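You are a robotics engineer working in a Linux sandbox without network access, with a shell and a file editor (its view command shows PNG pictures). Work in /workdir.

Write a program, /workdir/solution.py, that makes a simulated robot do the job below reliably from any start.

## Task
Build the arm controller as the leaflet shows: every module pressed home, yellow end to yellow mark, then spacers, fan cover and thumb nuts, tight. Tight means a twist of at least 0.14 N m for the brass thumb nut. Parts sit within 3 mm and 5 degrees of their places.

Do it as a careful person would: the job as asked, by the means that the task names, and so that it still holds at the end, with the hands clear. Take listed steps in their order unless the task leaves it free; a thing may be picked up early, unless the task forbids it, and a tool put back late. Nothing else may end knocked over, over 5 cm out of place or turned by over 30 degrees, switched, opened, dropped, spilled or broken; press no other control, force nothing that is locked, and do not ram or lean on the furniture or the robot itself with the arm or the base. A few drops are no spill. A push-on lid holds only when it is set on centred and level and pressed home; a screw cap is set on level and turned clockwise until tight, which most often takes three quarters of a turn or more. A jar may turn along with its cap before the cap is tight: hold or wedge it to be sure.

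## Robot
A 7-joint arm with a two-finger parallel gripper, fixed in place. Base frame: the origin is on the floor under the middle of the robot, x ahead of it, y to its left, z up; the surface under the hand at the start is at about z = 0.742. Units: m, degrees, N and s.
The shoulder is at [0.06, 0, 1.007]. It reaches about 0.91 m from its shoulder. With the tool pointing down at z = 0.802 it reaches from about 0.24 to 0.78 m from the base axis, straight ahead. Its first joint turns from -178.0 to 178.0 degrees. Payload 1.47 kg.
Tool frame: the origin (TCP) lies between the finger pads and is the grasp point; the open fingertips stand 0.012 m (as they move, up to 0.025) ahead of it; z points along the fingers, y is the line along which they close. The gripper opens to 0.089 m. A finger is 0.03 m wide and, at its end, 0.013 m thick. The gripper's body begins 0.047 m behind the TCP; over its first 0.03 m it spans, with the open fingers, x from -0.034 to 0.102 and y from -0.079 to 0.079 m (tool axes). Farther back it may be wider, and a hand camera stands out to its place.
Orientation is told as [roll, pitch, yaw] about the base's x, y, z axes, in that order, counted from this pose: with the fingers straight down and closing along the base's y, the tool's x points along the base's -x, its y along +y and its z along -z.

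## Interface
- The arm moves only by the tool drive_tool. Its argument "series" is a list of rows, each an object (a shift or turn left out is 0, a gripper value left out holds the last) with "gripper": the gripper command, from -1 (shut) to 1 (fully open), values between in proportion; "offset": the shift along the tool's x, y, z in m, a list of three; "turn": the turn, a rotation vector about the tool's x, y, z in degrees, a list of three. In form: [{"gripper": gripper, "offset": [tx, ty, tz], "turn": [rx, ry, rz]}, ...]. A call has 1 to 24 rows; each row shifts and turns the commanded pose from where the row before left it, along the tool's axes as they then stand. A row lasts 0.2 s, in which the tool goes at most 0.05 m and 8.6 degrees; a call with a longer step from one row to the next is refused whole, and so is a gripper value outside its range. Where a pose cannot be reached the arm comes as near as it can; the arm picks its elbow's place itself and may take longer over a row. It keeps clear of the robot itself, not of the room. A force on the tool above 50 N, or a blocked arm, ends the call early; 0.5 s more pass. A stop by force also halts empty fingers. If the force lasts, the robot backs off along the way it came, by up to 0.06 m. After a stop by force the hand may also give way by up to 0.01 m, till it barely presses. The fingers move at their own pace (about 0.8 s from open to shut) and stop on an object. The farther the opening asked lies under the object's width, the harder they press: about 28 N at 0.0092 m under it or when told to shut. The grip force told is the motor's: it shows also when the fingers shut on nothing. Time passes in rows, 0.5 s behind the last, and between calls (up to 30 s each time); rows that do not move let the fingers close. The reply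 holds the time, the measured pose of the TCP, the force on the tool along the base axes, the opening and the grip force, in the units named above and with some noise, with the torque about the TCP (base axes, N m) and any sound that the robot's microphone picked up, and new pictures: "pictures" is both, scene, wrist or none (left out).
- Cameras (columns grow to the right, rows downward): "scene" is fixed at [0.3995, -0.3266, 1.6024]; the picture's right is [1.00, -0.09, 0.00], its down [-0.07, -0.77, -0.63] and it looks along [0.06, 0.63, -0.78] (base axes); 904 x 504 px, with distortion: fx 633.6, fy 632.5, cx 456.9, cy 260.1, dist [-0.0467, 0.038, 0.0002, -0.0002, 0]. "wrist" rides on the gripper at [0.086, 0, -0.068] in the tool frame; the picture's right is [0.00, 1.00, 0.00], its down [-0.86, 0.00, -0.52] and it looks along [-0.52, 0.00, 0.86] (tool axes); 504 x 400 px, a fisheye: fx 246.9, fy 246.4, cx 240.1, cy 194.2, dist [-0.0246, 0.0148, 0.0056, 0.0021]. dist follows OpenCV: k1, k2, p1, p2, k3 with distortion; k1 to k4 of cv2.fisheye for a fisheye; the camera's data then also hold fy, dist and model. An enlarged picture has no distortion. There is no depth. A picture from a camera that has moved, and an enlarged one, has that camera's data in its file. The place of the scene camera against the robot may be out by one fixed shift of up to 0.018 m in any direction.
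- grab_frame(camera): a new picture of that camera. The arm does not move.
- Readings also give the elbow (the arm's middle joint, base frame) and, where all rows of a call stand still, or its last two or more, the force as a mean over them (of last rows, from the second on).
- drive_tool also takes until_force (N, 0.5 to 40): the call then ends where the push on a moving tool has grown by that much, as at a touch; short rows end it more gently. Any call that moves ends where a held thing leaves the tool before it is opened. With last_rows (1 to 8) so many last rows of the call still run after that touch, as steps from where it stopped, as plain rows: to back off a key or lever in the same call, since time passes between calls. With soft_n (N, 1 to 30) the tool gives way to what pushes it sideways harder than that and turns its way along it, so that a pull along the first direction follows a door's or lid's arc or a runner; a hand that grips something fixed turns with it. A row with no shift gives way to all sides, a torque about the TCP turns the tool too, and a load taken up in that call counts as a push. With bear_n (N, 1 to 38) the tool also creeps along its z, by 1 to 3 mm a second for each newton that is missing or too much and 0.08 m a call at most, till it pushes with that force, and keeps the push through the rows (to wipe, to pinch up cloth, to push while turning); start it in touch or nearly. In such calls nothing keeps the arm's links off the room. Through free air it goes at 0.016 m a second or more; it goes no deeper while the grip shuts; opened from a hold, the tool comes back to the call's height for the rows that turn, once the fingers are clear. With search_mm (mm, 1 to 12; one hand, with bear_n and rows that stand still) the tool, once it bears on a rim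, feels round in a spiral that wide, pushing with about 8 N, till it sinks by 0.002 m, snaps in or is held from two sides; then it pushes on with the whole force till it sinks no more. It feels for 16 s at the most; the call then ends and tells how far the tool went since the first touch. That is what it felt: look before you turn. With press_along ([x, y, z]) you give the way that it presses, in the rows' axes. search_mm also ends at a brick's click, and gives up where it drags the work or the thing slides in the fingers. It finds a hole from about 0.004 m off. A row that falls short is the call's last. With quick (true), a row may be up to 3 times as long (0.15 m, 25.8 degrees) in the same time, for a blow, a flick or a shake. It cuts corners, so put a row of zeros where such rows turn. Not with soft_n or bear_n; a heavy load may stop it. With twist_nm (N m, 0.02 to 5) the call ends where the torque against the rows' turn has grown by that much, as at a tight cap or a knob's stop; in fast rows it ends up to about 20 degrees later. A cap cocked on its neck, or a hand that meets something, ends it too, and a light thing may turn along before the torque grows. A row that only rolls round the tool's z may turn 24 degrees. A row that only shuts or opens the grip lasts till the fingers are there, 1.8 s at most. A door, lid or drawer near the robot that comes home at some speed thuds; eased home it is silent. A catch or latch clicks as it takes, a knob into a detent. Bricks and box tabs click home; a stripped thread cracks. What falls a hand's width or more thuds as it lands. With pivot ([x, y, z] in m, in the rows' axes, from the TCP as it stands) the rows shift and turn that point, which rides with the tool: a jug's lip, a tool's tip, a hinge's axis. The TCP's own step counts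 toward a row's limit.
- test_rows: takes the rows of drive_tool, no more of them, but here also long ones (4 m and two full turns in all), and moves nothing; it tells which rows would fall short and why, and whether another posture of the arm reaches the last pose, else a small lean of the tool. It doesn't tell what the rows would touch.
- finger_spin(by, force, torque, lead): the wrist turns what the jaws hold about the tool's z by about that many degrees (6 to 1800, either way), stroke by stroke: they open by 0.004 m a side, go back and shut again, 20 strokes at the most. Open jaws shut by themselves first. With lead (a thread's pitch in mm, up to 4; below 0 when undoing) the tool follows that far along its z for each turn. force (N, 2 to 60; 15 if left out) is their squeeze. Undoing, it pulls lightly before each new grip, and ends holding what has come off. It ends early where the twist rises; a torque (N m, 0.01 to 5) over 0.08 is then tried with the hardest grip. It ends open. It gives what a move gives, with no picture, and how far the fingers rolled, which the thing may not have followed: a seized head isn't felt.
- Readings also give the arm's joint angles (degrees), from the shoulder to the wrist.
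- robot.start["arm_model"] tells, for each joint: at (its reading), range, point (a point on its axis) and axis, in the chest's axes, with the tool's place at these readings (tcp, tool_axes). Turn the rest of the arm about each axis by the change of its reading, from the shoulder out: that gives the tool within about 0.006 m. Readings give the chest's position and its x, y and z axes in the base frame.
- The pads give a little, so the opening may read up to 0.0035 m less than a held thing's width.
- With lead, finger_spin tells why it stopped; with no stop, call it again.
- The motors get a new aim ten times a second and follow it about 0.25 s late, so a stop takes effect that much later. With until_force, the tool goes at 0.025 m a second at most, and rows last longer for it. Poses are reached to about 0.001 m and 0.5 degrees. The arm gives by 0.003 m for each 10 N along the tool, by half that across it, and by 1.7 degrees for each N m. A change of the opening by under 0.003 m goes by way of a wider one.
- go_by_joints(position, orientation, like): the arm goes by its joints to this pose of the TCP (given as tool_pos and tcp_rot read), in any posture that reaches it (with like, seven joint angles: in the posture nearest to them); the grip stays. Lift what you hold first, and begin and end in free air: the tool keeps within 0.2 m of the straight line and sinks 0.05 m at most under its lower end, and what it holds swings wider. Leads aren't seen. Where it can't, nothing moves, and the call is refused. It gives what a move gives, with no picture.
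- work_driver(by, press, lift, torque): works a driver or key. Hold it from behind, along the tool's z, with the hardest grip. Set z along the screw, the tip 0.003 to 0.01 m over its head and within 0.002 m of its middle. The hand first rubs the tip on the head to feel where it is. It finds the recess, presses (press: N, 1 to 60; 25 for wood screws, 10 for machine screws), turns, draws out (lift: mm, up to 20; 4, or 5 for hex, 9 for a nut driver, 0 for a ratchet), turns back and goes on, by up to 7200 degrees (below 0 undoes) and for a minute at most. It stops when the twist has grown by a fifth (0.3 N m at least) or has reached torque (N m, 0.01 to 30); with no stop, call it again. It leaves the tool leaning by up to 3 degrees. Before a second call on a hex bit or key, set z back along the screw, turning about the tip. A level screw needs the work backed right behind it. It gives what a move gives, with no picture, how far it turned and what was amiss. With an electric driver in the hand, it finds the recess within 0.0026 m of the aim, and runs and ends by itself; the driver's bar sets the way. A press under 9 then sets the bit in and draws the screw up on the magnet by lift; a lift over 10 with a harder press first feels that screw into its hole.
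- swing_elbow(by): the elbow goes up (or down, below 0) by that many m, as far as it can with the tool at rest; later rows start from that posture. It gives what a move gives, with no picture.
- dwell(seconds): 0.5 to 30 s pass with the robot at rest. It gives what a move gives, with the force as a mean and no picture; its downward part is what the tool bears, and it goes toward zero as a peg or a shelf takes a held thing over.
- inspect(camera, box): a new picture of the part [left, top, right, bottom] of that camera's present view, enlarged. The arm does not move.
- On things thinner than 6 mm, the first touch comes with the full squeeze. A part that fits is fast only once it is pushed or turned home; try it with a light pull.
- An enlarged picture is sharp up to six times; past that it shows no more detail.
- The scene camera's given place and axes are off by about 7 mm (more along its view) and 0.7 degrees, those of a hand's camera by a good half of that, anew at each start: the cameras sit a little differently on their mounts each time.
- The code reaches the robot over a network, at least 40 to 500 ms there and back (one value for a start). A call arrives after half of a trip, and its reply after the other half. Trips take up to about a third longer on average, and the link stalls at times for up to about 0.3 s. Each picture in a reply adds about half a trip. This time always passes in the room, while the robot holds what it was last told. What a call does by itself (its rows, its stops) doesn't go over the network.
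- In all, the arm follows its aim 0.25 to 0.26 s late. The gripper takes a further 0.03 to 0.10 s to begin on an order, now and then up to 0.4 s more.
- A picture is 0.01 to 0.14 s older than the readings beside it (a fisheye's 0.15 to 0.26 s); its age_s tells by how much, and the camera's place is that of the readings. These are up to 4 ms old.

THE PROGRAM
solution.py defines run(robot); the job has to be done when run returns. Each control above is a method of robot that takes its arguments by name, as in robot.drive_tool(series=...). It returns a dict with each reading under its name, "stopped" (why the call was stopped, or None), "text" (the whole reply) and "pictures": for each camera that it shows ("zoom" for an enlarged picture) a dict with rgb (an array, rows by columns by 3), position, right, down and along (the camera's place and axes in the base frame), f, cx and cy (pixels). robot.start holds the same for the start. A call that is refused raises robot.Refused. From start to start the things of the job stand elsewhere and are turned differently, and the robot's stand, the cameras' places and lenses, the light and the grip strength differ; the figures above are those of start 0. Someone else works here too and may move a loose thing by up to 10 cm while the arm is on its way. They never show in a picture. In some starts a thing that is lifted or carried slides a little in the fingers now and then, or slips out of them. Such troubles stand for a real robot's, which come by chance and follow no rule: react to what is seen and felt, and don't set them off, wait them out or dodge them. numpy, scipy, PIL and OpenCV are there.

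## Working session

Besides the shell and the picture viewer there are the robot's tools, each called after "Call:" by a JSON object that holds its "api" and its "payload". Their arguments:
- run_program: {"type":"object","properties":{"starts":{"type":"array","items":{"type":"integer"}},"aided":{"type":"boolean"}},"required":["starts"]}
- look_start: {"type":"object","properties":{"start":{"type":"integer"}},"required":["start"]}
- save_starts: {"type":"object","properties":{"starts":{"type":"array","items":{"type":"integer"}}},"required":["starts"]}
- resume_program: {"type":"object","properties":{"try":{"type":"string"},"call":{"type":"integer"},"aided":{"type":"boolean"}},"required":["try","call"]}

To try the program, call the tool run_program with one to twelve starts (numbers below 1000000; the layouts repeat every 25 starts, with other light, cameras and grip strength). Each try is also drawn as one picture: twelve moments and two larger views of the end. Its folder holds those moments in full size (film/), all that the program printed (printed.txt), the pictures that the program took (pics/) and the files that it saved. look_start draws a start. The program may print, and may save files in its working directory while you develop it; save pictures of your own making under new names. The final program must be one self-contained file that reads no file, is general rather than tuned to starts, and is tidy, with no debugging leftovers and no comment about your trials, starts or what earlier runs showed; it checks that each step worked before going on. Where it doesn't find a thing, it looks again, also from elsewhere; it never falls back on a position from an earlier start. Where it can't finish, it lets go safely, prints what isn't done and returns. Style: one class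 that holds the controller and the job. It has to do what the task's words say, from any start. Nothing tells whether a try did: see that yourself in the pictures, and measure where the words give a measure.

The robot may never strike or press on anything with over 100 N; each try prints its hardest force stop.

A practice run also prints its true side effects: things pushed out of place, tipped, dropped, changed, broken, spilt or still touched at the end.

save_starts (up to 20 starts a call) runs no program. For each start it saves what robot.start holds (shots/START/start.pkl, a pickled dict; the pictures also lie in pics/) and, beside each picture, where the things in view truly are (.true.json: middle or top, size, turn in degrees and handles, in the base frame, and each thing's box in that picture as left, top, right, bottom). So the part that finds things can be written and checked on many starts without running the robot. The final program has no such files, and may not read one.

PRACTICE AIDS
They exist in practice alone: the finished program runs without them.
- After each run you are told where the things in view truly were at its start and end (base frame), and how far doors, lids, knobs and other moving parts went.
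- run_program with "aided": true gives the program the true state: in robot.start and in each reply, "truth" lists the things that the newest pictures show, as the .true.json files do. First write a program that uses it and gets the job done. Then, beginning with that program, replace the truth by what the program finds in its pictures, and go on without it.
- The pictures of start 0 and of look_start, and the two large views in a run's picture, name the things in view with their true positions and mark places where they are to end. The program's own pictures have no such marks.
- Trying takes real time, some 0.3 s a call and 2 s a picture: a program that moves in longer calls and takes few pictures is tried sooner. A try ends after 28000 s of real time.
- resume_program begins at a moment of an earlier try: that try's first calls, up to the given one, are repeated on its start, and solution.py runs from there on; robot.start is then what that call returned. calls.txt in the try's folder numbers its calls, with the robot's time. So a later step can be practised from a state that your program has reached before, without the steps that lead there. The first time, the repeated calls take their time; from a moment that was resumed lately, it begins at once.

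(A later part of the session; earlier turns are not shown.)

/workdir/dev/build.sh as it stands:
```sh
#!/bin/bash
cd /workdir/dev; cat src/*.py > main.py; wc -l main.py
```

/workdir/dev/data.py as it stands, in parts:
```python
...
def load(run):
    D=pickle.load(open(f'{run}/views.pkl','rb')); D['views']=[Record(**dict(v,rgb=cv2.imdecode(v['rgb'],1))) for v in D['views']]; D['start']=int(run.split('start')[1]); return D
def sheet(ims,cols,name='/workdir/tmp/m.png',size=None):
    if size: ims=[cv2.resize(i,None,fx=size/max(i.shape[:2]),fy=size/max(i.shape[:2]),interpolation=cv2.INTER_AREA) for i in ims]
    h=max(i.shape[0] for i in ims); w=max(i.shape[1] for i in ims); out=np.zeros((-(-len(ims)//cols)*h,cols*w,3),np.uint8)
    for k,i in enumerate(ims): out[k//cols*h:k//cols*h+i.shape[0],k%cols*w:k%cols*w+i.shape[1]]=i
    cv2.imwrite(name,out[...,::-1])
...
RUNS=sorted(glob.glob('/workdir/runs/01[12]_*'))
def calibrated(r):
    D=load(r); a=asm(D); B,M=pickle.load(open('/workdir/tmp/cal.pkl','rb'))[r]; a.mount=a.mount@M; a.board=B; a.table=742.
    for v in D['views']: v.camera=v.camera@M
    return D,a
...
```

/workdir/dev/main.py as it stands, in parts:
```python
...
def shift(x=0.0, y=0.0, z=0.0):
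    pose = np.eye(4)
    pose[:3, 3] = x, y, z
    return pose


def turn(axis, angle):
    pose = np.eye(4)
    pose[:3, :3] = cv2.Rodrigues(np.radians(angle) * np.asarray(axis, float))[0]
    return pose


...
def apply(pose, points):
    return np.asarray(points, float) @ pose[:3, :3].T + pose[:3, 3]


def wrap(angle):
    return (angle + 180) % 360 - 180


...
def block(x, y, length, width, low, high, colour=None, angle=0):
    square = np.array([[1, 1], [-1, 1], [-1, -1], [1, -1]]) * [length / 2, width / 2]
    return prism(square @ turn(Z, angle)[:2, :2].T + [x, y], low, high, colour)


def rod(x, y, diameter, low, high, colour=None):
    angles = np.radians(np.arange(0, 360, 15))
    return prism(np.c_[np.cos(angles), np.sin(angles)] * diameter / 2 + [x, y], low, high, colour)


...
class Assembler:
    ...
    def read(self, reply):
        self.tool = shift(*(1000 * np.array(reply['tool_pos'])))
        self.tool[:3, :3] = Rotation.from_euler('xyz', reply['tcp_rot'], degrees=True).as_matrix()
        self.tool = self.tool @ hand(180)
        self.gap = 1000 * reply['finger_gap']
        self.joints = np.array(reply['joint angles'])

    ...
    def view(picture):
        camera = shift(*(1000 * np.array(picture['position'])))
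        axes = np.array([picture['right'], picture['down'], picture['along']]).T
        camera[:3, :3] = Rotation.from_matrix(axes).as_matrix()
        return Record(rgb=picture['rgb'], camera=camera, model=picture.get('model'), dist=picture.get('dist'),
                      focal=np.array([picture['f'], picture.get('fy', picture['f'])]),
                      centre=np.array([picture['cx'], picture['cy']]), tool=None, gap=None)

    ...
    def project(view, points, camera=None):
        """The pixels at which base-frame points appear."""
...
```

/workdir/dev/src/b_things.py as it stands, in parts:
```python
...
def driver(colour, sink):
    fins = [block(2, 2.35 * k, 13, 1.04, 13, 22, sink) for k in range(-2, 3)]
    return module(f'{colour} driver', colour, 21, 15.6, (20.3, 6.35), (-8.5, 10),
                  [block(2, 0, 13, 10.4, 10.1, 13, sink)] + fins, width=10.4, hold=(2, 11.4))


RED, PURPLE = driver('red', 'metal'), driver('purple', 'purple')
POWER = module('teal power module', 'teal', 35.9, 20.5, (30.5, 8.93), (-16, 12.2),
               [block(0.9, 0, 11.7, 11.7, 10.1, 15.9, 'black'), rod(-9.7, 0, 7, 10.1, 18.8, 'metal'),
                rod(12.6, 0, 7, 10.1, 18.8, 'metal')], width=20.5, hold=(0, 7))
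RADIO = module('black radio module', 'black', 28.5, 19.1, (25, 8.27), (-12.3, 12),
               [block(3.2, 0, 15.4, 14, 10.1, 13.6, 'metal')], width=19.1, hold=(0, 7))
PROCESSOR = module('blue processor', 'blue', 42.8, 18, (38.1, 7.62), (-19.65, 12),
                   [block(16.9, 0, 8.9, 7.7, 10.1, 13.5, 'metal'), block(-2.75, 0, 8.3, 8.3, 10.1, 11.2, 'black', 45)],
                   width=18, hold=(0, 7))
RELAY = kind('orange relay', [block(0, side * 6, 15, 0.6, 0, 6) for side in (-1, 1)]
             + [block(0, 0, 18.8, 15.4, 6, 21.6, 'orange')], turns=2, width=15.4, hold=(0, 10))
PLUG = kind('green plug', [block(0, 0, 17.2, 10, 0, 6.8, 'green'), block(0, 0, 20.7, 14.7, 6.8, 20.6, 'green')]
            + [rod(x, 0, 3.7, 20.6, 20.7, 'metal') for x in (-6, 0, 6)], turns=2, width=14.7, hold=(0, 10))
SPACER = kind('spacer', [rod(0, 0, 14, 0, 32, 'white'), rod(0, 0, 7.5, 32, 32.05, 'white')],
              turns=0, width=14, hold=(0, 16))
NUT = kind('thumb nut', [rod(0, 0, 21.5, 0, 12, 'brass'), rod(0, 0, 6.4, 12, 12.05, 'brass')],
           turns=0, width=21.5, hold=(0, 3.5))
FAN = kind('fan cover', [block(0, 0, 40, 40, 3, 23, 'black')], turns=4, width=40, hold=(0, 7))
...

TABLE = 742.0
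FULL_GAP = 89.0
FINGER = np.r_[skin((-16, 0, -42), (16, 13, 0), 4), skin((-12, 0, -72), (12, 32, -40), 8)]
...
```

View /workdir/start0/pics/000_scene.png

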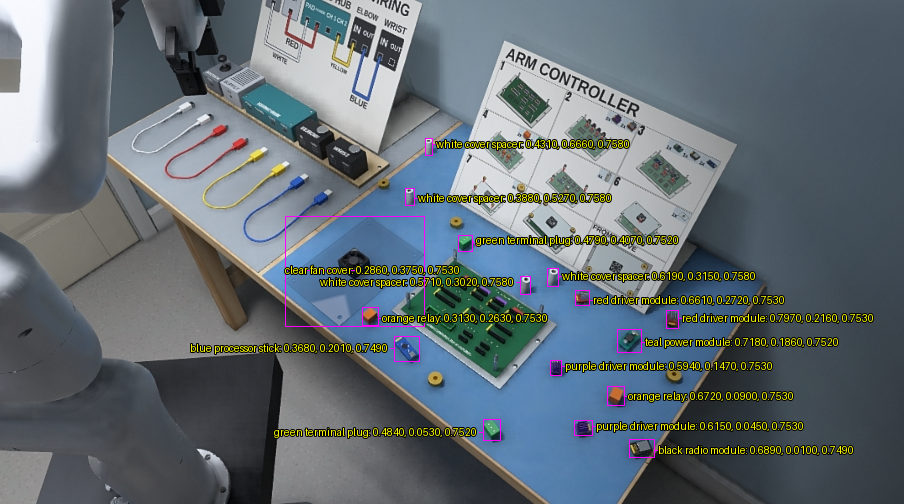

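```bash
cd /workdir; cat > tmp/s1.py <<'E'
import sys; sys.path.insert(0,'/workdir/dev')
from data import *
D,a=calibrated(RUNS[int(sys.argv[1])])
V=[v for v in D['views'] if v.tag in sys.argv[2].split(',')]
print(D['start'],[(v.tag,v.rgb.shape,v.focal[0].round()) for v in V][:4])
sheet([v.rgb for v in V],int(sys.argv[3]),size=int(sys.argv[4]))
E
python3 tmp/s1.py 3 tile,board,overview 4 440
```

```text
4 [('overview', (400, 504, 3), np.float64(247.0)), ('board', (504, 504, 3), np.float64(514.0)), ('tile', (504, 504, 3), np.float64(515.0)), ('tile', (504, 504, 3), np.float64(513.0))]
```

View /workdir/tmp/m.png

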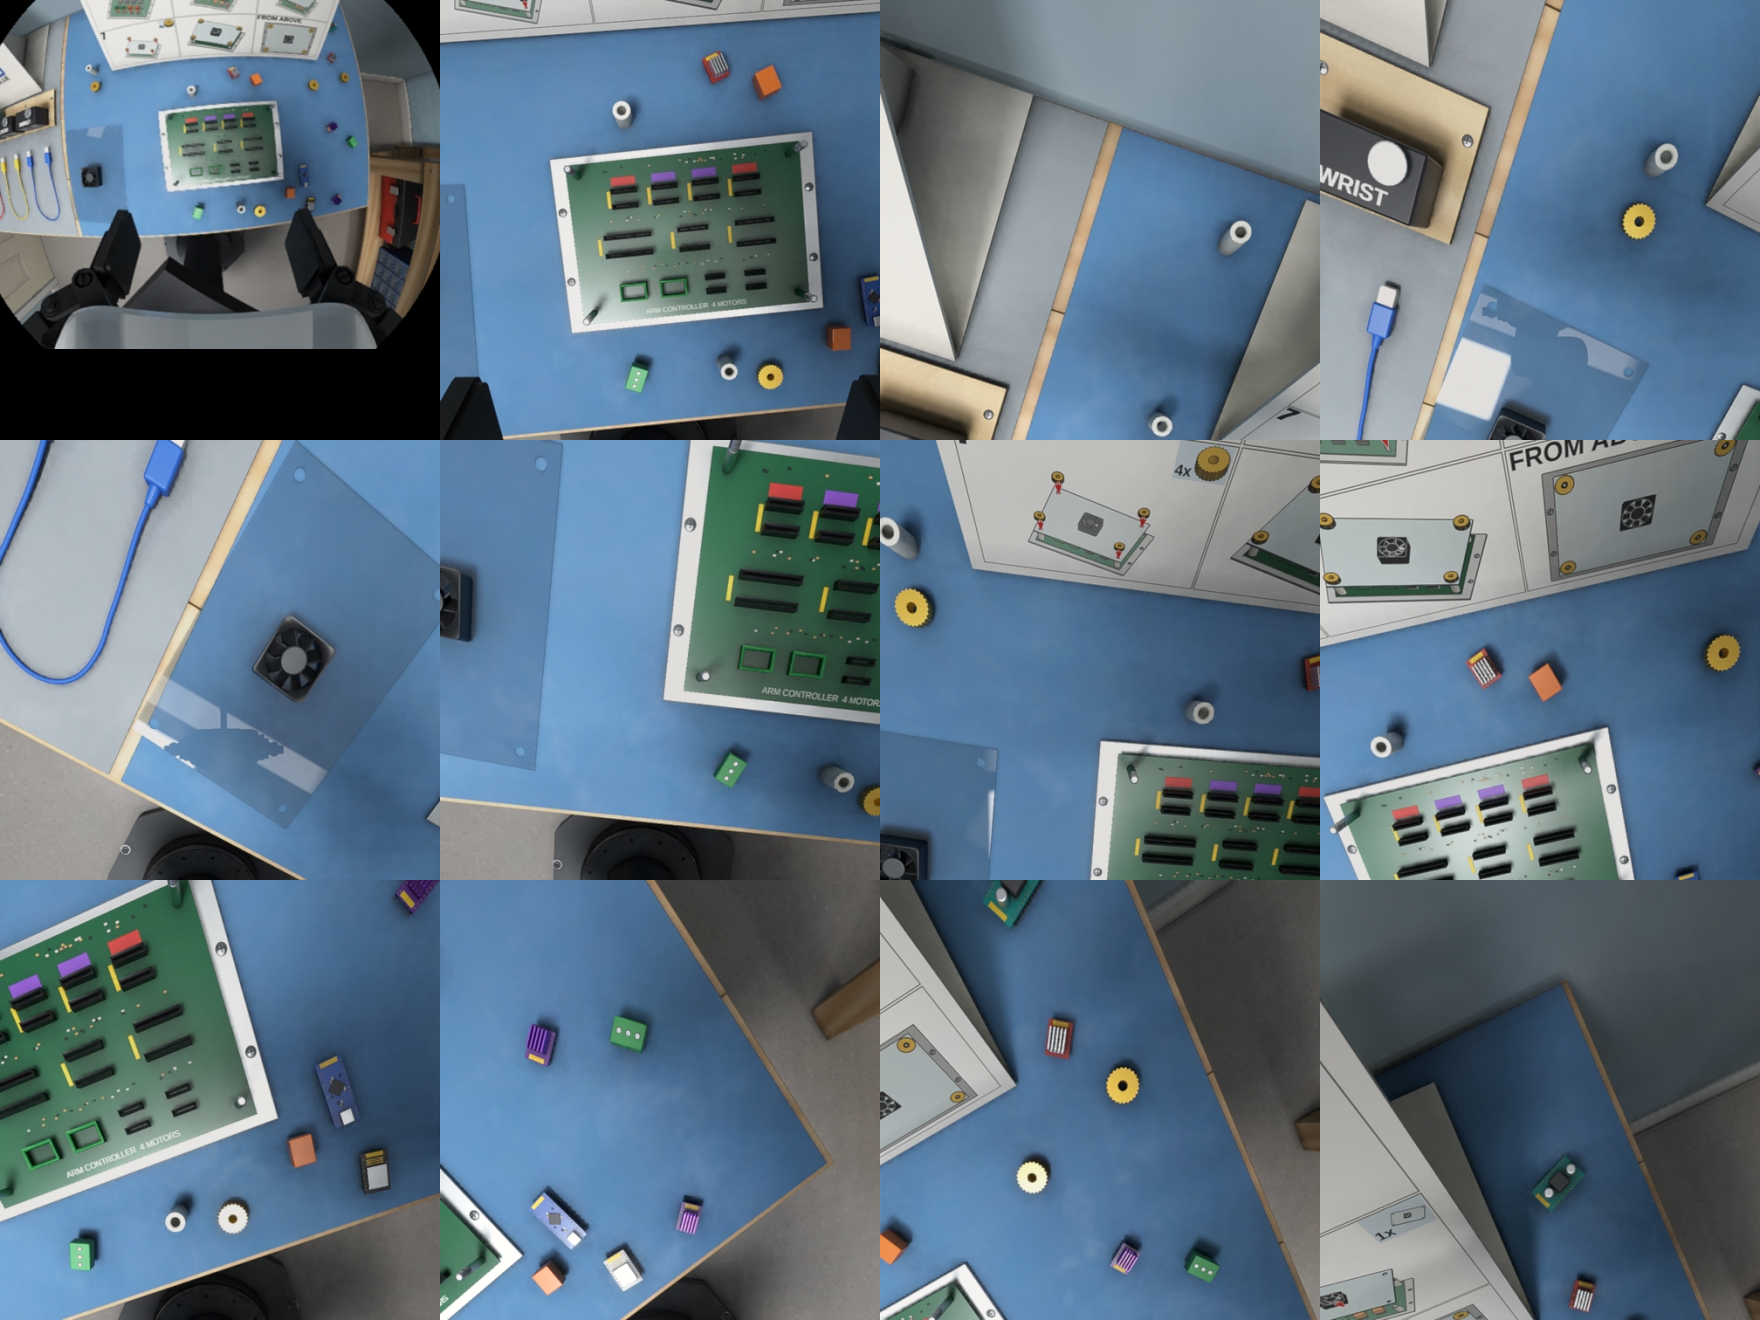

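```bash
cd /workdir; python3 - <<'E'
import re
s=open('dev/src/b_things.py').read()
s=s.replace("""    fins = [block(2, 2.35 * k, 13, 1.04, 13, 22, sink) for k in range(-2, 3)]""","""    fins = [block(2, 2.35 * k, 13, 1.04, 13, 21.8, sink) for k in range(-2, 3)]""")
s=s.replace("colour, 21, 15.6, (20.3, 6.35), (-8.5, 10)","colour, 21, 15.5, (20.3, 6.35), (-8.6, 10)")
s=s.replace("35.9, 20.5, (30.5, 8.93), (-16, 12.2)","35.9, 20.4, (30.5, 8.93), (-16.1, 12.2)")
s=s.replace("rod(-9.7, 0, 7, 10.1, 18.8, 'metal')","rod(-9.8, 0, 6.9, 10.1, 18.9, 'metal')").replace("rod(12.6, 0, 7, 10.1, 18.8, 'metal')","rod(12.5, 0, 6.9, 10.1, 18.9, 'metal')")
s=s.replace("28.5, 19.1, (25, 8.27), (-12.3, 12)","28.8, 19, (25, 8.27), (-12.7, 12)").replace("block(3.2, 0, 15.4, 14, 10.1, 13.6, 'metal')","block(3, 0, 15.6, 13.8, 10.1, 13.5, 'metal')")
s=s.replace("block(16.9, 0, 8.9, 7.7, 10.1, 13.5, 'metal'), block(-2.75, 0, 8.3, 8.3,","block(16.9, 0, 8.6, 7.8, 10.1, 13.8, 'metal'), block(-2.9, 0, 8.2, 8.2,")
open('dev/src/b_things.py','w').write(s)
E
dev/build.sh
cat > tmp/col.py <<'E'
import sys; sys.path.insert(0,'/workdir/dev')
from data import *
L=pickle.load(open('/workdir/tmp/lab.pkl','rb'))
KINDS={k.name:k for k in (RED,PURPLE,POWER,RADIO,PROCESSOR,RELAY,PLUG,SPACER,NUT,FAN)}
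out=[]
for r in RUNS:
    D,a=calibrated(r); V=D['views']
    mats=[]
    for v in V:
        if v.tag not in('hover','tile','board','calib'): continue
        h=cv2.cvtColor(v.rgb,cv2.COLOR_RGB2HSV); m=(h[...,0]>95)&(h[...,0]<115)&(h[...,1]>60)
        mats.append(np.median(v.rgb[m],0))
    mats=np.array(mats); v=V[1]
    pl=a.project(v,apply(a.board,[(u,s*72,-7) for u in range(-90,91,10) for s in(-1,1)])).astype(int); wh=np.median(v.rgb[pl[:,1],pl[:,0]],0)
    print(D['start'],'mat',np.median(mats,0),'G sd',mats[:,1].std().round(1),'ratio',np.median(mats/mats[:,1:2],0),(mats/mats[:,1:2]).std(0),'white',wh,wh/wh[1],'mat/white',mats[0]/wh/(mats[0]/wh)[1])
E
python3 tmp/col.py
```

```text
522 main.py
0 mat [ 91.5 134.5 178.5] G sd 24.7 ratio [0.68 1.   1.32] [0.02 0.   0.02] white [254.  254.5 254.5] [1. 1. 1.] mat/white [0.68 1.   1.33]
2 mat [ 89.5 126.  167. ] G sd 22.8 ratio [0.71 1.   1.33] [0.02 0.   0.02] white [255. 252. 249.] [1.01 1.   0.99] mat/white [0.7  1.   1.35]
3 mat [ 81. 122. 175.] G sd 28.9 ratio [0.66 1.   1.43] [0.05 0.   0.07] white [250.5 254.  255. ] [0.99 1.   1.  ] mat/white [0.67 1.   1.44]
4 mat [ 72. 105. 139.] G sd 22.1 ratio [0.69 1.   1.32] [0.02 0.   0.03] white [234.5 234.  232. ] [1.   1.   0.99] mat/white [0.68 1.   1.31]
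5 mat [ 81. 117. 150.] G sd 26.3 ratio [0.68 1.   1.28] [0.02 0.   0.03] white [243.5 248.  249. ] [0.98 1.   1.  ] mat/white [0.68 1.   1.27]
6 mat [ 93.5 133.5 170.5] G sd 23.1 ratio [0.69 1.   1.27] [0.01 0.   0.02] white [247. 244. 241.] [1.01 1.   0.99] mat/white [0.68 1.   1.28]
7 mat [ 79.5 126.5 178. ] G sd 29.3 ratio [0.63 1.   1.4 ] [0.03 0.   0.06] white [254. 255. 255.] [1. 1. 1.] mat/white [0.64 1.   1.38]
8 mat [ 89. 125. 169.] G sd 23.8 ratio [0.67 1.   1.34] [0.02 0.   0.03] white [254. 255. 255.] [1. 1. 1.] mat/white [0.67 1.   1.33]
10 mat [ 85. 123. 171.] G sd 18.4 ratio [0.67 1.   1.38] [0.01 0.   0.03] white [251. 253. 255.] [0.99 1.   1.01] mat/white [0.68 1.   1.36]
11 mat [ 61.  92. 120.] G sd 14.4 ratio [0.67 1.   1.3 ] [0.02 0.   0.02] white [210. 210. 209.] [1. 1. 1.] mat/white [0.67 1.   1.3 ]
12 mat [ 93.  133.  165.5] G sd 22.3 ratio [0.71 1.   1.25] [0.02 0.   0.02] white [241. 237. 235.] [1.02 1.   0.99] mat/white [0.69 1.   1.25]
26 mat [ 80.  122.5 166.5] G sd 21.0 ratio [0.66 1.   1.35] [0.02 0.   0.04] white [249. 254. 255.] [0.98 1.   1.  ] mat/white [0.67 1.   1.36]
9 mat [ 78. 121. 177.] G sd 33.2 ratio [0.65 1.   1.44] [0.06 0.   0.09] white [254. 255. 255.] [1. 1. 1.] mat/white [0.64 1.   1.44]
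```

```bash
cd /workdir; cat > tmp/col.py <<'E'
import sys; sys.path.insert(0,'/workdir/dev')
from data import *
L=pickle.load(open('/workdir/tmp/lab.pkl','rb'))
KINDS={k.name:k for k in (RED,PURPLE,POWER,RADIO,PROCESSOR,RELAY,PLUG,SPACER,NUT,FAN)}
out={}
for r in RUNS:
    D,a=calibrated(r); V=D['views']
    for l in L:
        if l['run']!=r: continue
        v=V[l['i']]; K=KINDS[l['kind']]
        h=cv2.cvtColor(v.rgb,cv2.COLOR_RGB2HSV); m=((h[...,0]>100)&(h[...,0]<111)&(h[...,1]>60)).astype(np.float32)
        lab=np.zeros(v.rgb.shape[:2],np.uint8); names=['none']
        for s in sorted([s for s in K.solids if s.colour],key=lambda s:s.high):
            px=a.project(v,apply(l['T'],s.corners))
            for nm,p in ((s.colour+' side',px.reshape(-1,2)),(s.colour,px[1])):
                nm=K.name+':'+nm
                if nm not in names: names.append(nm)
                cv2.fillConvexPoly(lab,cv2.convexHull((p*8).astype(np.int32)),names.index(nm),cv2.LINE_8,3)
        sc=v.focal[0]/norm(v.camera[:3,3]-l['T'][:3,3])
        d=ndimage.distance_transform_edt(lab==0)/sc
        ring=(d>8)&(d<20)&(m>0)
        if ring.sum()<20: continue
        ref=np.median(v.rgb[ring],0)
        lab[(d>1)&(d<6)]=len(names); names.append('mat:near')
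        lab[(d>8)&(d<20)]=len(names); names.append('mat:far')
        for i,nm in enumerate(names):
            if i==0: continue
            mm=lab==i
            e=ndimage.binary_erosion(mm)
            p=v.rgb[e if e.sum()>5 else mm]
            if len(p)==0: continue
            p=p[np.random.choice(len(p),60)]
            out.setdefault(nm,[]).append(np.c_[p,np.tile(ref,(len(p),1))])
out={k:np.concatenate(v) for k,v in out.items()}
pickle.dump(out,open('/workdir/tmp/col.pkl','wb'))
for k in sorted(out):
    p=out[k]; h=cv2.cvtColor((p[None,:,:3]/255).astype(np.float32),cv2.COLOR_RGB2HSV)[0]
    hue=h[:,0]; w=h[:,1]; mh=np.degrees(np.angle((w*np.exp(1j*np.radians(hue))).sum())); hue=wrap(hue-mh)+mh%360
    q=[3,20,50,80,97]
    print('%-32s'%k,'H',np.percentile(hue,q).astype(int),'S',np.percentile(h[:,1],q),'V',np.percentile(p[:,:3].max(1)/p[:,3:].max(1),q))
E
python3 tmp/col.py
```

```text
black radio module:black         H [ 19  45 157 213 230] S [0.02 0.05 0.14 0.32 0.62] V [0.11 0.34 0.58 0.86 1.19]
black radio module:black side    H [137 208 211 215 220] S [0.09 0.23 0.41 0.51 0.71] V [0.1  0.18 0.34 0.54 0.79]
black radio module:metal         H [ 39 179 206 223 360] S [0.   0.01 0.04 0.1  0.22] V [0.53 0.86 1.28 1.49 1.9 ]
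black radio module:metal side    H [ 39  85 210 220 300] S [0.01 0.06 0.16 0.32 0.68] V [0.11 0.28 0.38 0.57 0.82]
black radio module:yellow        H [45 48 49 55 66] S [0.2  0.4  0.58 0.68 0.84] V [0.57 1.06 1.25 1.37 1.9 ]
black radio module:yellow side   H [ 36  47  53  61 210] S [0.03 0.16 0.37 0.61 0.82] V [0.09 0.36 0.67 0.86 1.77]
blue processor:black             H [ 59 205 218 225 300] S [0.01 0.05 0.11 0.2  0.38] V [0.13 0.37 0.52 0.66 0.8 ]
blue processor:black side        H [207 215 219 223 231] S [0.09 0.41 0.58 0.71 0.93] V [0.11 0.26 0.47 0.79 0.97]
blue processor:blue              H [187 218 221 223 227] S [0.05 0.31 0.54 0.68 0.79] V [0.37 0.83 0.99 1.11 1.27]
blue processor:blue side         H [212 216 218 220 222] S [0.31 0.5  0.64 0.76 0.85] V [0.26 0.36 0.5  0.7  0.91]
blue processor:metal             H [ 59 192 212 264 379] S [0.   0.01 0.05 0.12 0.22] V [0.59 0.89 1.2  1.45 1.84]
blue processor:metal side        H [209 214 220 222 227] S [0.15 0.28 0.52 0.65 0.81] V [0.32 0.47 0.61 0.78 0.94]
blue processor:yellow            H [43 47 50 58 78] S [0.09 0.34 0.5  0.65 0.8 ] V [0.61 1.08 1.21 1.37 1.47]
blue processor:yellow side       H [ 49  72 217 221 350] S [0.05 0.11 0.17 0.37 0.72] V [0.5  0.69 0.82 0.92 1.1 ]
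fan cover:black                  H [179 207 214 222 240] S [0.02 0.09 0.18 0.3  0.56] V [0.04 0.14 0.25 0.58 0.84]
fan cover:black side             H [206 210 212 215 220] S [0.21 0.38 0.47 0.54 0.63] V [0.14 0.18 0.37 0.61 0.87]
green plug:green                 H [130 135 140 147 155] S [0.33 0.41 0.47 0.53 0.6 ] V [0.45 0.88 0.99 1.06 1.15]
green plug:green side            H [145 156 168 184 199] S [0.41 0.5  0.57 0.68 0.77] V [0.19 0.29 0.39 0.54 0.7 ]
green plug:metal                 H [ 44 135 159 186 214] S [0.   0.04 0.1  0.2  0.35] V [0.51 0.87 1.13 1.38 1.64]
green plug:metal side            H [128 134 140 147 156] S [0.19 0.32 0.38 0.45 0.51] V [0.41 0.82 0.95 1.04 1.2 ]
mat:far                          H [195 208 210 212 215] S [0.12 0.45 0.49 0.54 0.58] V [0.46 0.9  1.   1.08 1.27]
mat:near                         H [205 208 211 213 217] S [0.24 0.45 0.5  0.54 0.63] V [0.27 0.66 0.91 1.01 1.17]
orange relay:orange              H [ 8 18 21 23 27] S [0.07 0.42 0.58 0.7  0.8 ] V [0.53 0.98 1.22 1.38 1.53]
orange relay:orange side         H [-129  -59    0   16   22] S [0.13 0.19 0.31 0.53 0.69] V [0.27 0.37 0.48 0.66 0.86]
purple driver:black              H [221 232 237 240 242] S [0.35 0.35 0.39 0.52 0.6 ] V [0.32 0.32 0.47 0.51 0.67]
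purple driver:black side         H [201 213 221 228 259] S [0.31 0.43 0.51 0.61 0.8 ] V [0.14 0.21 0.4  0.67 0.86]
purple driver:purple             H [231 251 262 271 300] S [0.15 0.28 0.44 0.58 0.87] V [0.2  0.48 0.79 1.1  1.45]
purple driver:purple side        H [240 249 259 267 276] S [0.37 0.54 0.65 0.77 0.94] V [0.21 0.38 0.55 0.73 1.27]
purple driver:yellow             H [-64  41  46  49  53] S [0.22 0.38 0.51 0.62 0.76] V [0.58 0.86 1.1  1.22 1.38]
purple driver:yellow side        H [249 264 309 378 393] S [0.09 0.16 0.24 0.36 0.93] V [0.1  0.39 0.74 0.85 1.11]
red driver:black side            H [195 214 228 268 342] S [0.16 0.23 0.33 0.45 0.67] V [0.11 0.18 0.33 0.61 0.81]
red driver:metal                 H [179 204 218 326 368] S [0.   0.02 0.05 0.11 0.28] V [0.38 0.83 1.25 1.53 1.9 ]
red driver:metal side            H [201 222 281 357 383] S [0.02 0.1  0.22 0.34 0.51] V [0.28 0.41 0.59 0.79 1.26]
red driver:red                   H [293 344 359 366 384] S [0.1  0.24 0.42 0.59 0.75] V [0.15 0.39 0.79 0.97 1.15]
red driver:red side              H [223 261 315 340 374] S [0.14 0.22 0.3  0.44 0.57] V [0.17 0.25 0.42 0.62 0.81]
red driver:yellow                H [35 41 45 48 59] S [0.25 0.5  0.59 0.66 0.74] V [0.67 0.97 1.2  1.32 1.42]
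red driver:yellow side           H [ 3 10 19 29 46] S [0.08 0.31 0.44 0.65 0.77] V [0.56 0.75 0.91 1.04 1.23]
spacer:white                     H [ 29  75 185 210 360] S [0.   0.03 0.05 0.11 0.26] V [0.28 0.55 1.08 1.34 1.5 ]
spacer:white side                H [179 201 208 213 216] S [0.06 0.15 0.24 0.34 0.44] V [0.35 0.53 0.68 0.87 1.05]
teal power module:black          H [159 200 211 220 234] S [0.02 0.07 0.12 0.21 0.37] V [0.23 0.4  0.5  0.57 0.62]
teal power module:black side     H [167 179 191 203 216] S [0.08 0.25 0.42 0.62 0.92] V [0.07 0.16 0.25 0.46 0.84]
teal power module:metal          H [ 59 179 202 218 360] S [0.   0.02 0.06 0.14 0.3 ] V [0.59 0.96 1.25 1.49 1.83]
teal power module:metal side     H [ 90 175 185 194 211] S [0.08 0.21 0.42 0.6  0.76] V [0.31 0.41 0.52 0.69 0.92]
teal power module:teal           H [162 174 181 187 198] S [0.11 0.25 0.48 0.63 0.81] V [0.3  0.67 0.8  1.02 1.24]
teal power module:teal side      H [174 188 192 199 207] S [0.24 0.48 0.61 0.73 0.86] V [0.23 0.33 0.49 0.72 0.96]
teal power module:yellow         H [46 48 51 57 74] S [0.24 0.39 0.54 0.66 0.75] V [0.55 1.02 1.19 1.33 1.53]
teal power module:yellow side    H [ 56  81 140 163 183] S [0.1  0.16 0.3  0.45 0.68] V [0.32 0.72 0.82 0.92 1.48]
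thumb nut:brass                  H [ 25  48  53 179 205] S [0.01 0.02 0.39 0.53 0.71] V [0.27 1.19 1.34 1.47 1.5 ]
thumb nut:brass side             H [ 45  63 123 200 210] S [0.04 0.09 0.16 0.27 0.42] V [0.21 0.33 0.45 0.53 0.66]
```

```bash
cd /workdir; cat tmp/leaf.py | head -50; python3 - <<'E'
import sys; sys.path.insert(0,'/workdir/dev')
from data import *
ims=[]
for r in RUNS:
    D,a=calibrated(r); v=D['views'][0]
    u,w=np.meshgrid(np.arange(-450,450,2.),np.arange(450,-250,-2.))
    px=a.project(v,apply(a.board,np.dstack([u,w,0*u-11])))
    ims.append(cv2.remap(v.rgb,px.astype(np.float32),None,cv2.INTER_LINEAR)); cv2.putText(ims[-1],str(D['start']),(5,20),0,.7,(255,0,0),2)
sheet(ims,4)
E
```

```text
import sys; sys.path.insert(0,'/workdir/dev')
from fit import *
C={0:[(506,41),(736,145),(646,313),(449,200)],3:[(576,79),(754,183),(622,363),(497,219)],5:[(137,167),(345,51),(421,197),(263,345)],9:[(80,148),(292,2),(386,157),(220,318)],11:[(534,30),(738,115),(636,292),(471,173)],8:[(580,86),(760,209),(631,365),(502,216)],2:[(112,208),(286,71),(377,203),(265,367)],4:[(565,66),(744,198),(618,348),(489,200)]}
MAT={0:[(766,286),(262,270),(462,122)],3:[(795,392),(306,228)],5:[(625,227),(116,347)],9:[(592,190),(62,330)],11:[(816,320),(294,218)],8:[(780,370),(322,229)],2:[(562,204),(96,406)],4:[(767,354),(309,219)]}
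for s,c in C.items():
    st=pickle.load(open(f'shots/{s}/start.pkl','rb')); p=st['pictures']['scene']
    def pts(x):
        W,H,l,X,Y,a=x; l=np.radians(l)
        P=np.array([[-W/2,H*np.sin(l),H*np.cos(l)],[W/2,H*np.sin(l),H*np.cos(l)],[W/2,0,0],[-W/2,0,0]])
        return P@Rz(a).T+[X,Y,.744]
    b=onplane(p,c[2:],.744); d=b[0]-b[1]
    r=least_squares(lambda x:(project(p,pts(x))-c).ravel(),[.42,.3,25,*b.mean(0)[:2],np.degrees(np.arctan2(d[1],d[0]))])
    x=r.x; loc=lambda P:(np.atleast_2d(P)-[x[3],x[4],.742])@Rz(x[5])
    T=json.load(open(f'shots/{s}/pics/000_scene.true.json')); T=T if isinstance(T,list) else T['things']
    L=loc([t['centre'] for t in T])
    hsv=cv2.cvtColor(p['rgb'],cv2.COLOR_RGB2HSV); m=((hsv[...,0]>55)&(hsv[...,0]<88)&(hsv[...,1]>110)).astype(np.uint8); m=cv2.morphologyEx(m,cv2.MORPH_CLOSE,np.ones((3,3)))
    n,l,ss,_=cv2.connectedComponentsWithStats(m); yy,xx=np.nonzero(l==1+ss[1:,4].argmax()); q=loc(onplane(p,np.c_[xx,yy],.7526)); rect=cv2.minAreaRect((q[:,:2]*1e3).astype(np.float32))
    print(s,np.round(x,3),'res',np.abs(r.fun).max().round(1),'mat',loc(onplane(p,MAT[s],.742))[:,:2].round(3).tolist(),'base',loc([.06,0,0])[0,:2].round(3))
    print('    parts u',L[:,0].min().round(3),L[:,0].max().round(3),'v',L[:,1].min().round(3),L[:,1].max().round(3),'front of leaflet',L[np.abs(L[:,0])<.23,1].max().round(3),'board',np.round(rect[0]),np.round(rect[1]),round(rect[2]))
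```

View /workdir/tmp/m.png

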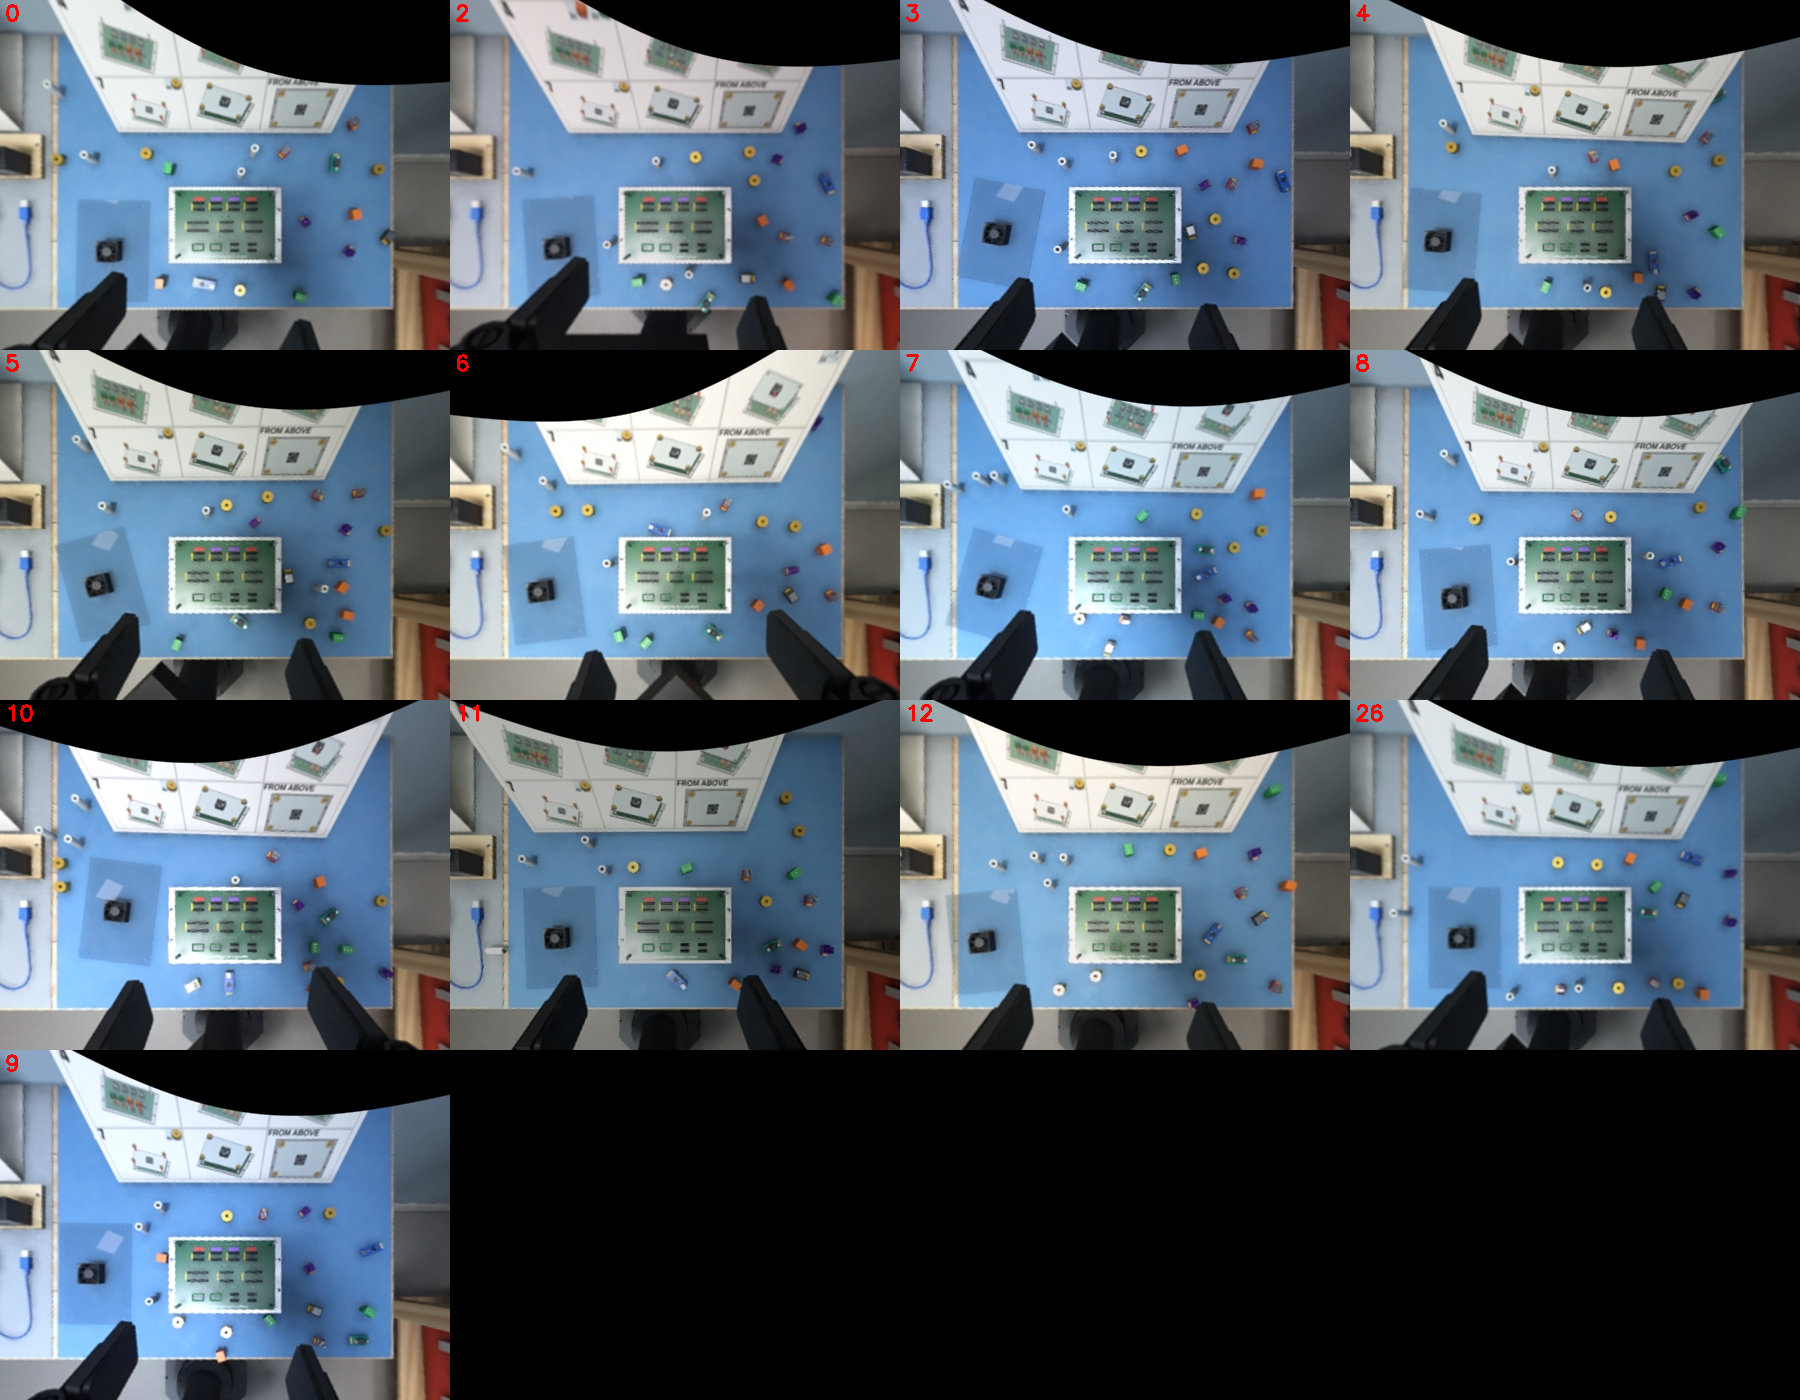

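```bash
cd /workdir; python3 - <<'E'
s=open('dev/src/b_things.py').read()
s=s.replace("TABLE = 742.0\n",'''# Hue and its spread, saturation and its spread, brightness against the mat and its spread.
COLOURS = {'red': (357, 14, 0.45, 0.18, 0.75, 0.40), 'orange': (20, 5, 0.55, 0.20, 1.15, 0.25),
           'yellow': (48, 6, 0.55, 0.17, 1.15, 0.22), 'brass': (50, 5, 0.35, 0.25, 1.30, 0.18),
           'green': (141, 8, 0.47, 0.09, 0.95, 0.20), 'teal': (181, 8, 0.48, 0.20, 0.80, 0.30),
           'blue': (221, 3, 0.52, 0.19, 0.95, 0.25), 'purple': (262, 11, 0.50, 0.19, 0.72, 0.45),
           'metal': (210, 60, 0.04, 0.07, 1.15, 0.35), 'white': (210, 30, 0.04, 0.06, 1.05, 0.35),
           'black': (210, 30, 0.14, 0.14, 0.35, 0.60), 'side': (210, 35, 0.30, 0.22, 0.45, 0.45)}
MAT_HUE = 210

TABLE = 742.0
''')
open('dev/src/b_things.py','w').write(s)
E
cat > dev/src/e_find.py <<'E'

    # ------------------------------------------------------------ finding parts by their colours

    @staticmethod
    def ground(view, pixels, height):
        """Where the lines of sight through these pixels of an undistorted view reach that height."""
        rays = apply(shift(z=1), np.pad((np.asarray(pixels) - view.centre) / view.focal,
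                                        [(0, 0)] * (np.ndim(pixels) - 1) + [(0, 1)])) @ view.camera[:3, :3].T
        return view.camera[:3, 3] + rays * (height - view.camera[2, 3]) / np.minimum(rays[..., 2:], -1e-3)

    @staticmethod
    def hues(rgb):
        """Hue, saturation and the logarithm of the brightness of each pixel."""
        hue, saturation, value = cv2.split(cv2.cvtColor(rgb.astype(np.float32) / 255, cv2.COLOR_RGB2HSV))
        return hue, saturation, np.log(value + 0.02)

    def weigh(self, view):
        """A small copy of the view, with how much better each colour explains a pixel than the ground does."""
        middle = self.ground(view, np.array(view.rgb.shape[1::-1]) / 2, self.table)
        factor = min(1.0, 1.3 * norm(middle - view.camera[:3, 3]) / view.focal[0])
        rgb = cv2.resize(view.rgb, None, fx=factor, fy=factor, interpolation=cv2.INTER_AREA)
        hue, saturation, light = self.hues(rgb)
        chroma = saturation * np.exp(1j * np.radians(hue))

        def likeness(hue, hue_spread, saturation, saturation_spread, level, level_spread):
            turned = chroma * np.exp(-1j * np.radians(hue)).astype(np.complex64)
            across = 0.022 + saturation * np.float32(np.radians(hue_spread))
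            distance = (((turned.real - saturation) / saturation_spread) ** 2 + (turned.imag / across) ** 2
                        + ((light - level) / level_spread) ** 2)
            return 1 / (1 + distance / 5) ** 4 / (across * saturation_spread * level_spread)

        mat = ((abs(hue - MAT_HUE) < 7) & (saturation > 0.35)).astype(np.float32) + 1e-4
        share, *sums = cv2.split(cv2.blur(cv2.merge([mat, mat * hue, mat * saturation, mat * light]), (71, 71)))
        mat_hue, mat_saturation, level = (total / share for total in sums)
        local_hue, local_saturation, local_level = self.hues(cv2.medianBlur(rgb, 91))
        plain = 1.0 + sum(0.35 * likeness(tint, 1, depth, 0.04, lit, 0.13) + 0.15 * likeness(tint, 3, depth, 0.07, lit - 0.5, 0.45)
                          for tint, depth, lit in ((mat_hue, mat_saturation, level), (local_hue, local_saturation, local_level)))
        evidence = {name: np.log((likeness(*colour[:4], level + np.float32(np.log(colour[4])), colour[5]) + 1.0) / plain)
                    .astype(np.float32) for name, colour in COLOURS.items()}
        return Record(**{**vars(view), 'rgb': rgb, 'focal': view.focal * factor,
                         'centre': (view.centre + 0.5) * factor - 0.5, 'evidence': evidence})

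    def paint(self, sheet, shape, pose):
        """The shape's patches of colour in the sheet, as masks, and the pixel of their upper left corner."""
        solids = sorted((solid for solid in shape.solids if solid.colour), key=lambda solid: solid.high * np.sign(pose[2, 2] + 0.3))
        pixels = self.project(sheet, apply(pose, np.concatenate([solid.corners for solid in solids], 1)))
        corner = np.floor(pixels.min((0, 1))).astype(int)
        pixels = ((pixels - corner) * 16).astype(np.int32)
        labels = np.zeros(pixels.max((0, 1))[::-1] // 16 + 2, np.uint8)
        names, first = [None] + list(COLOURS), 0
        for solid in solids:
            own = pixels[:, first:first + solid.corners.shape[1]]
            first += own.shape[1]
            for name, points in (('side', own), (solid.colour, own[1] if pose[2, 2] > 0.9 else own)):
                cv2.fillConvexPoly(labels, cv2.convexHull(points.reshape(-1, 2)), names.index(name), cv2.LINE_8, 4)
        return {names[label]: (labels == label).astype(np.float32) for label in np.unique(labels) if label}, corner

    def match(self, sheet, pixel, shape, rest, height):
        """The pose near the pixel, resting at that height, whose colours fit best, and its score."""
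        slack, best = 16, (-np.inf, None)
        top = height + apply(rest, shape.corners)[:, 2].max() * 0.75
        spot = self.ground(sheet, pixel, top)
        upright = rest[2, 2] > 0.9
        for yaw in range(0, (360 // shape.turns if shape.turns else 1) if upright else 360, 12):
            pose = shift(*spot[:2], height) @ turn(Z, yaw) @ rest
            masks, corner = self.paint(sheet, shape, pose)
            scores = 0
            for name, mask in masks.items():
                size = np.array(mask.shape[::-1]) + 2 * slack
                window = cv2.getRectSubPix(sheet.evidence[name], tuple(size.tolist()), (corner - slack + (size - 1) / 2).tolist())
                scores = scores + cv2.matchTemplate(window, mask, cv2.TM_CCORR)
            _, score, _, place = cv2.minMaxLoc(scores)
            if score > best[0]:
                best = score, shift(*(self.ground(sheet, pixel + np.array(place) - slack, top) - spot)) @ pose
        return best
E
dev/build.sh
cat > tmp/t1.py <<'E'
import sys; sys.path.insert(0,'/workdir/dev')
from data import *
import time
ims=[]
for ri,ii in ((3,range(6,18)),(9,(8,9,10,11)),(8,(6,7,8,9))):
  D,a=calibrated(RUNS[ri]); V=D['views']
  for i in ii:
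    v=V[i]
    if v.tag!='tile': continue
    t=time.time(); s=a.weigh(v); e=np.max(list(s.evidence.values()),0); print(time.time()-t,s.rgb.shape)
    ims+= [s.rgb,np.dstack([np.clip(e*50,0,255),np.clip(cv2.GaussianBlur(e.clip(-1,4),(0,0),4)*80,0,255),np.clip(-e*20,0,255)]).astype(np.uint8)]
sheet(ims[:30],6,size=300)
E
python3 tmp/t1.py | tail -3
```

```text
606 main.py
0.06911301612854004 (445, 445, 3)
0.0655817985534668 (436, 436, 3)
0.06619143486022949 (436, 436, 3)
```

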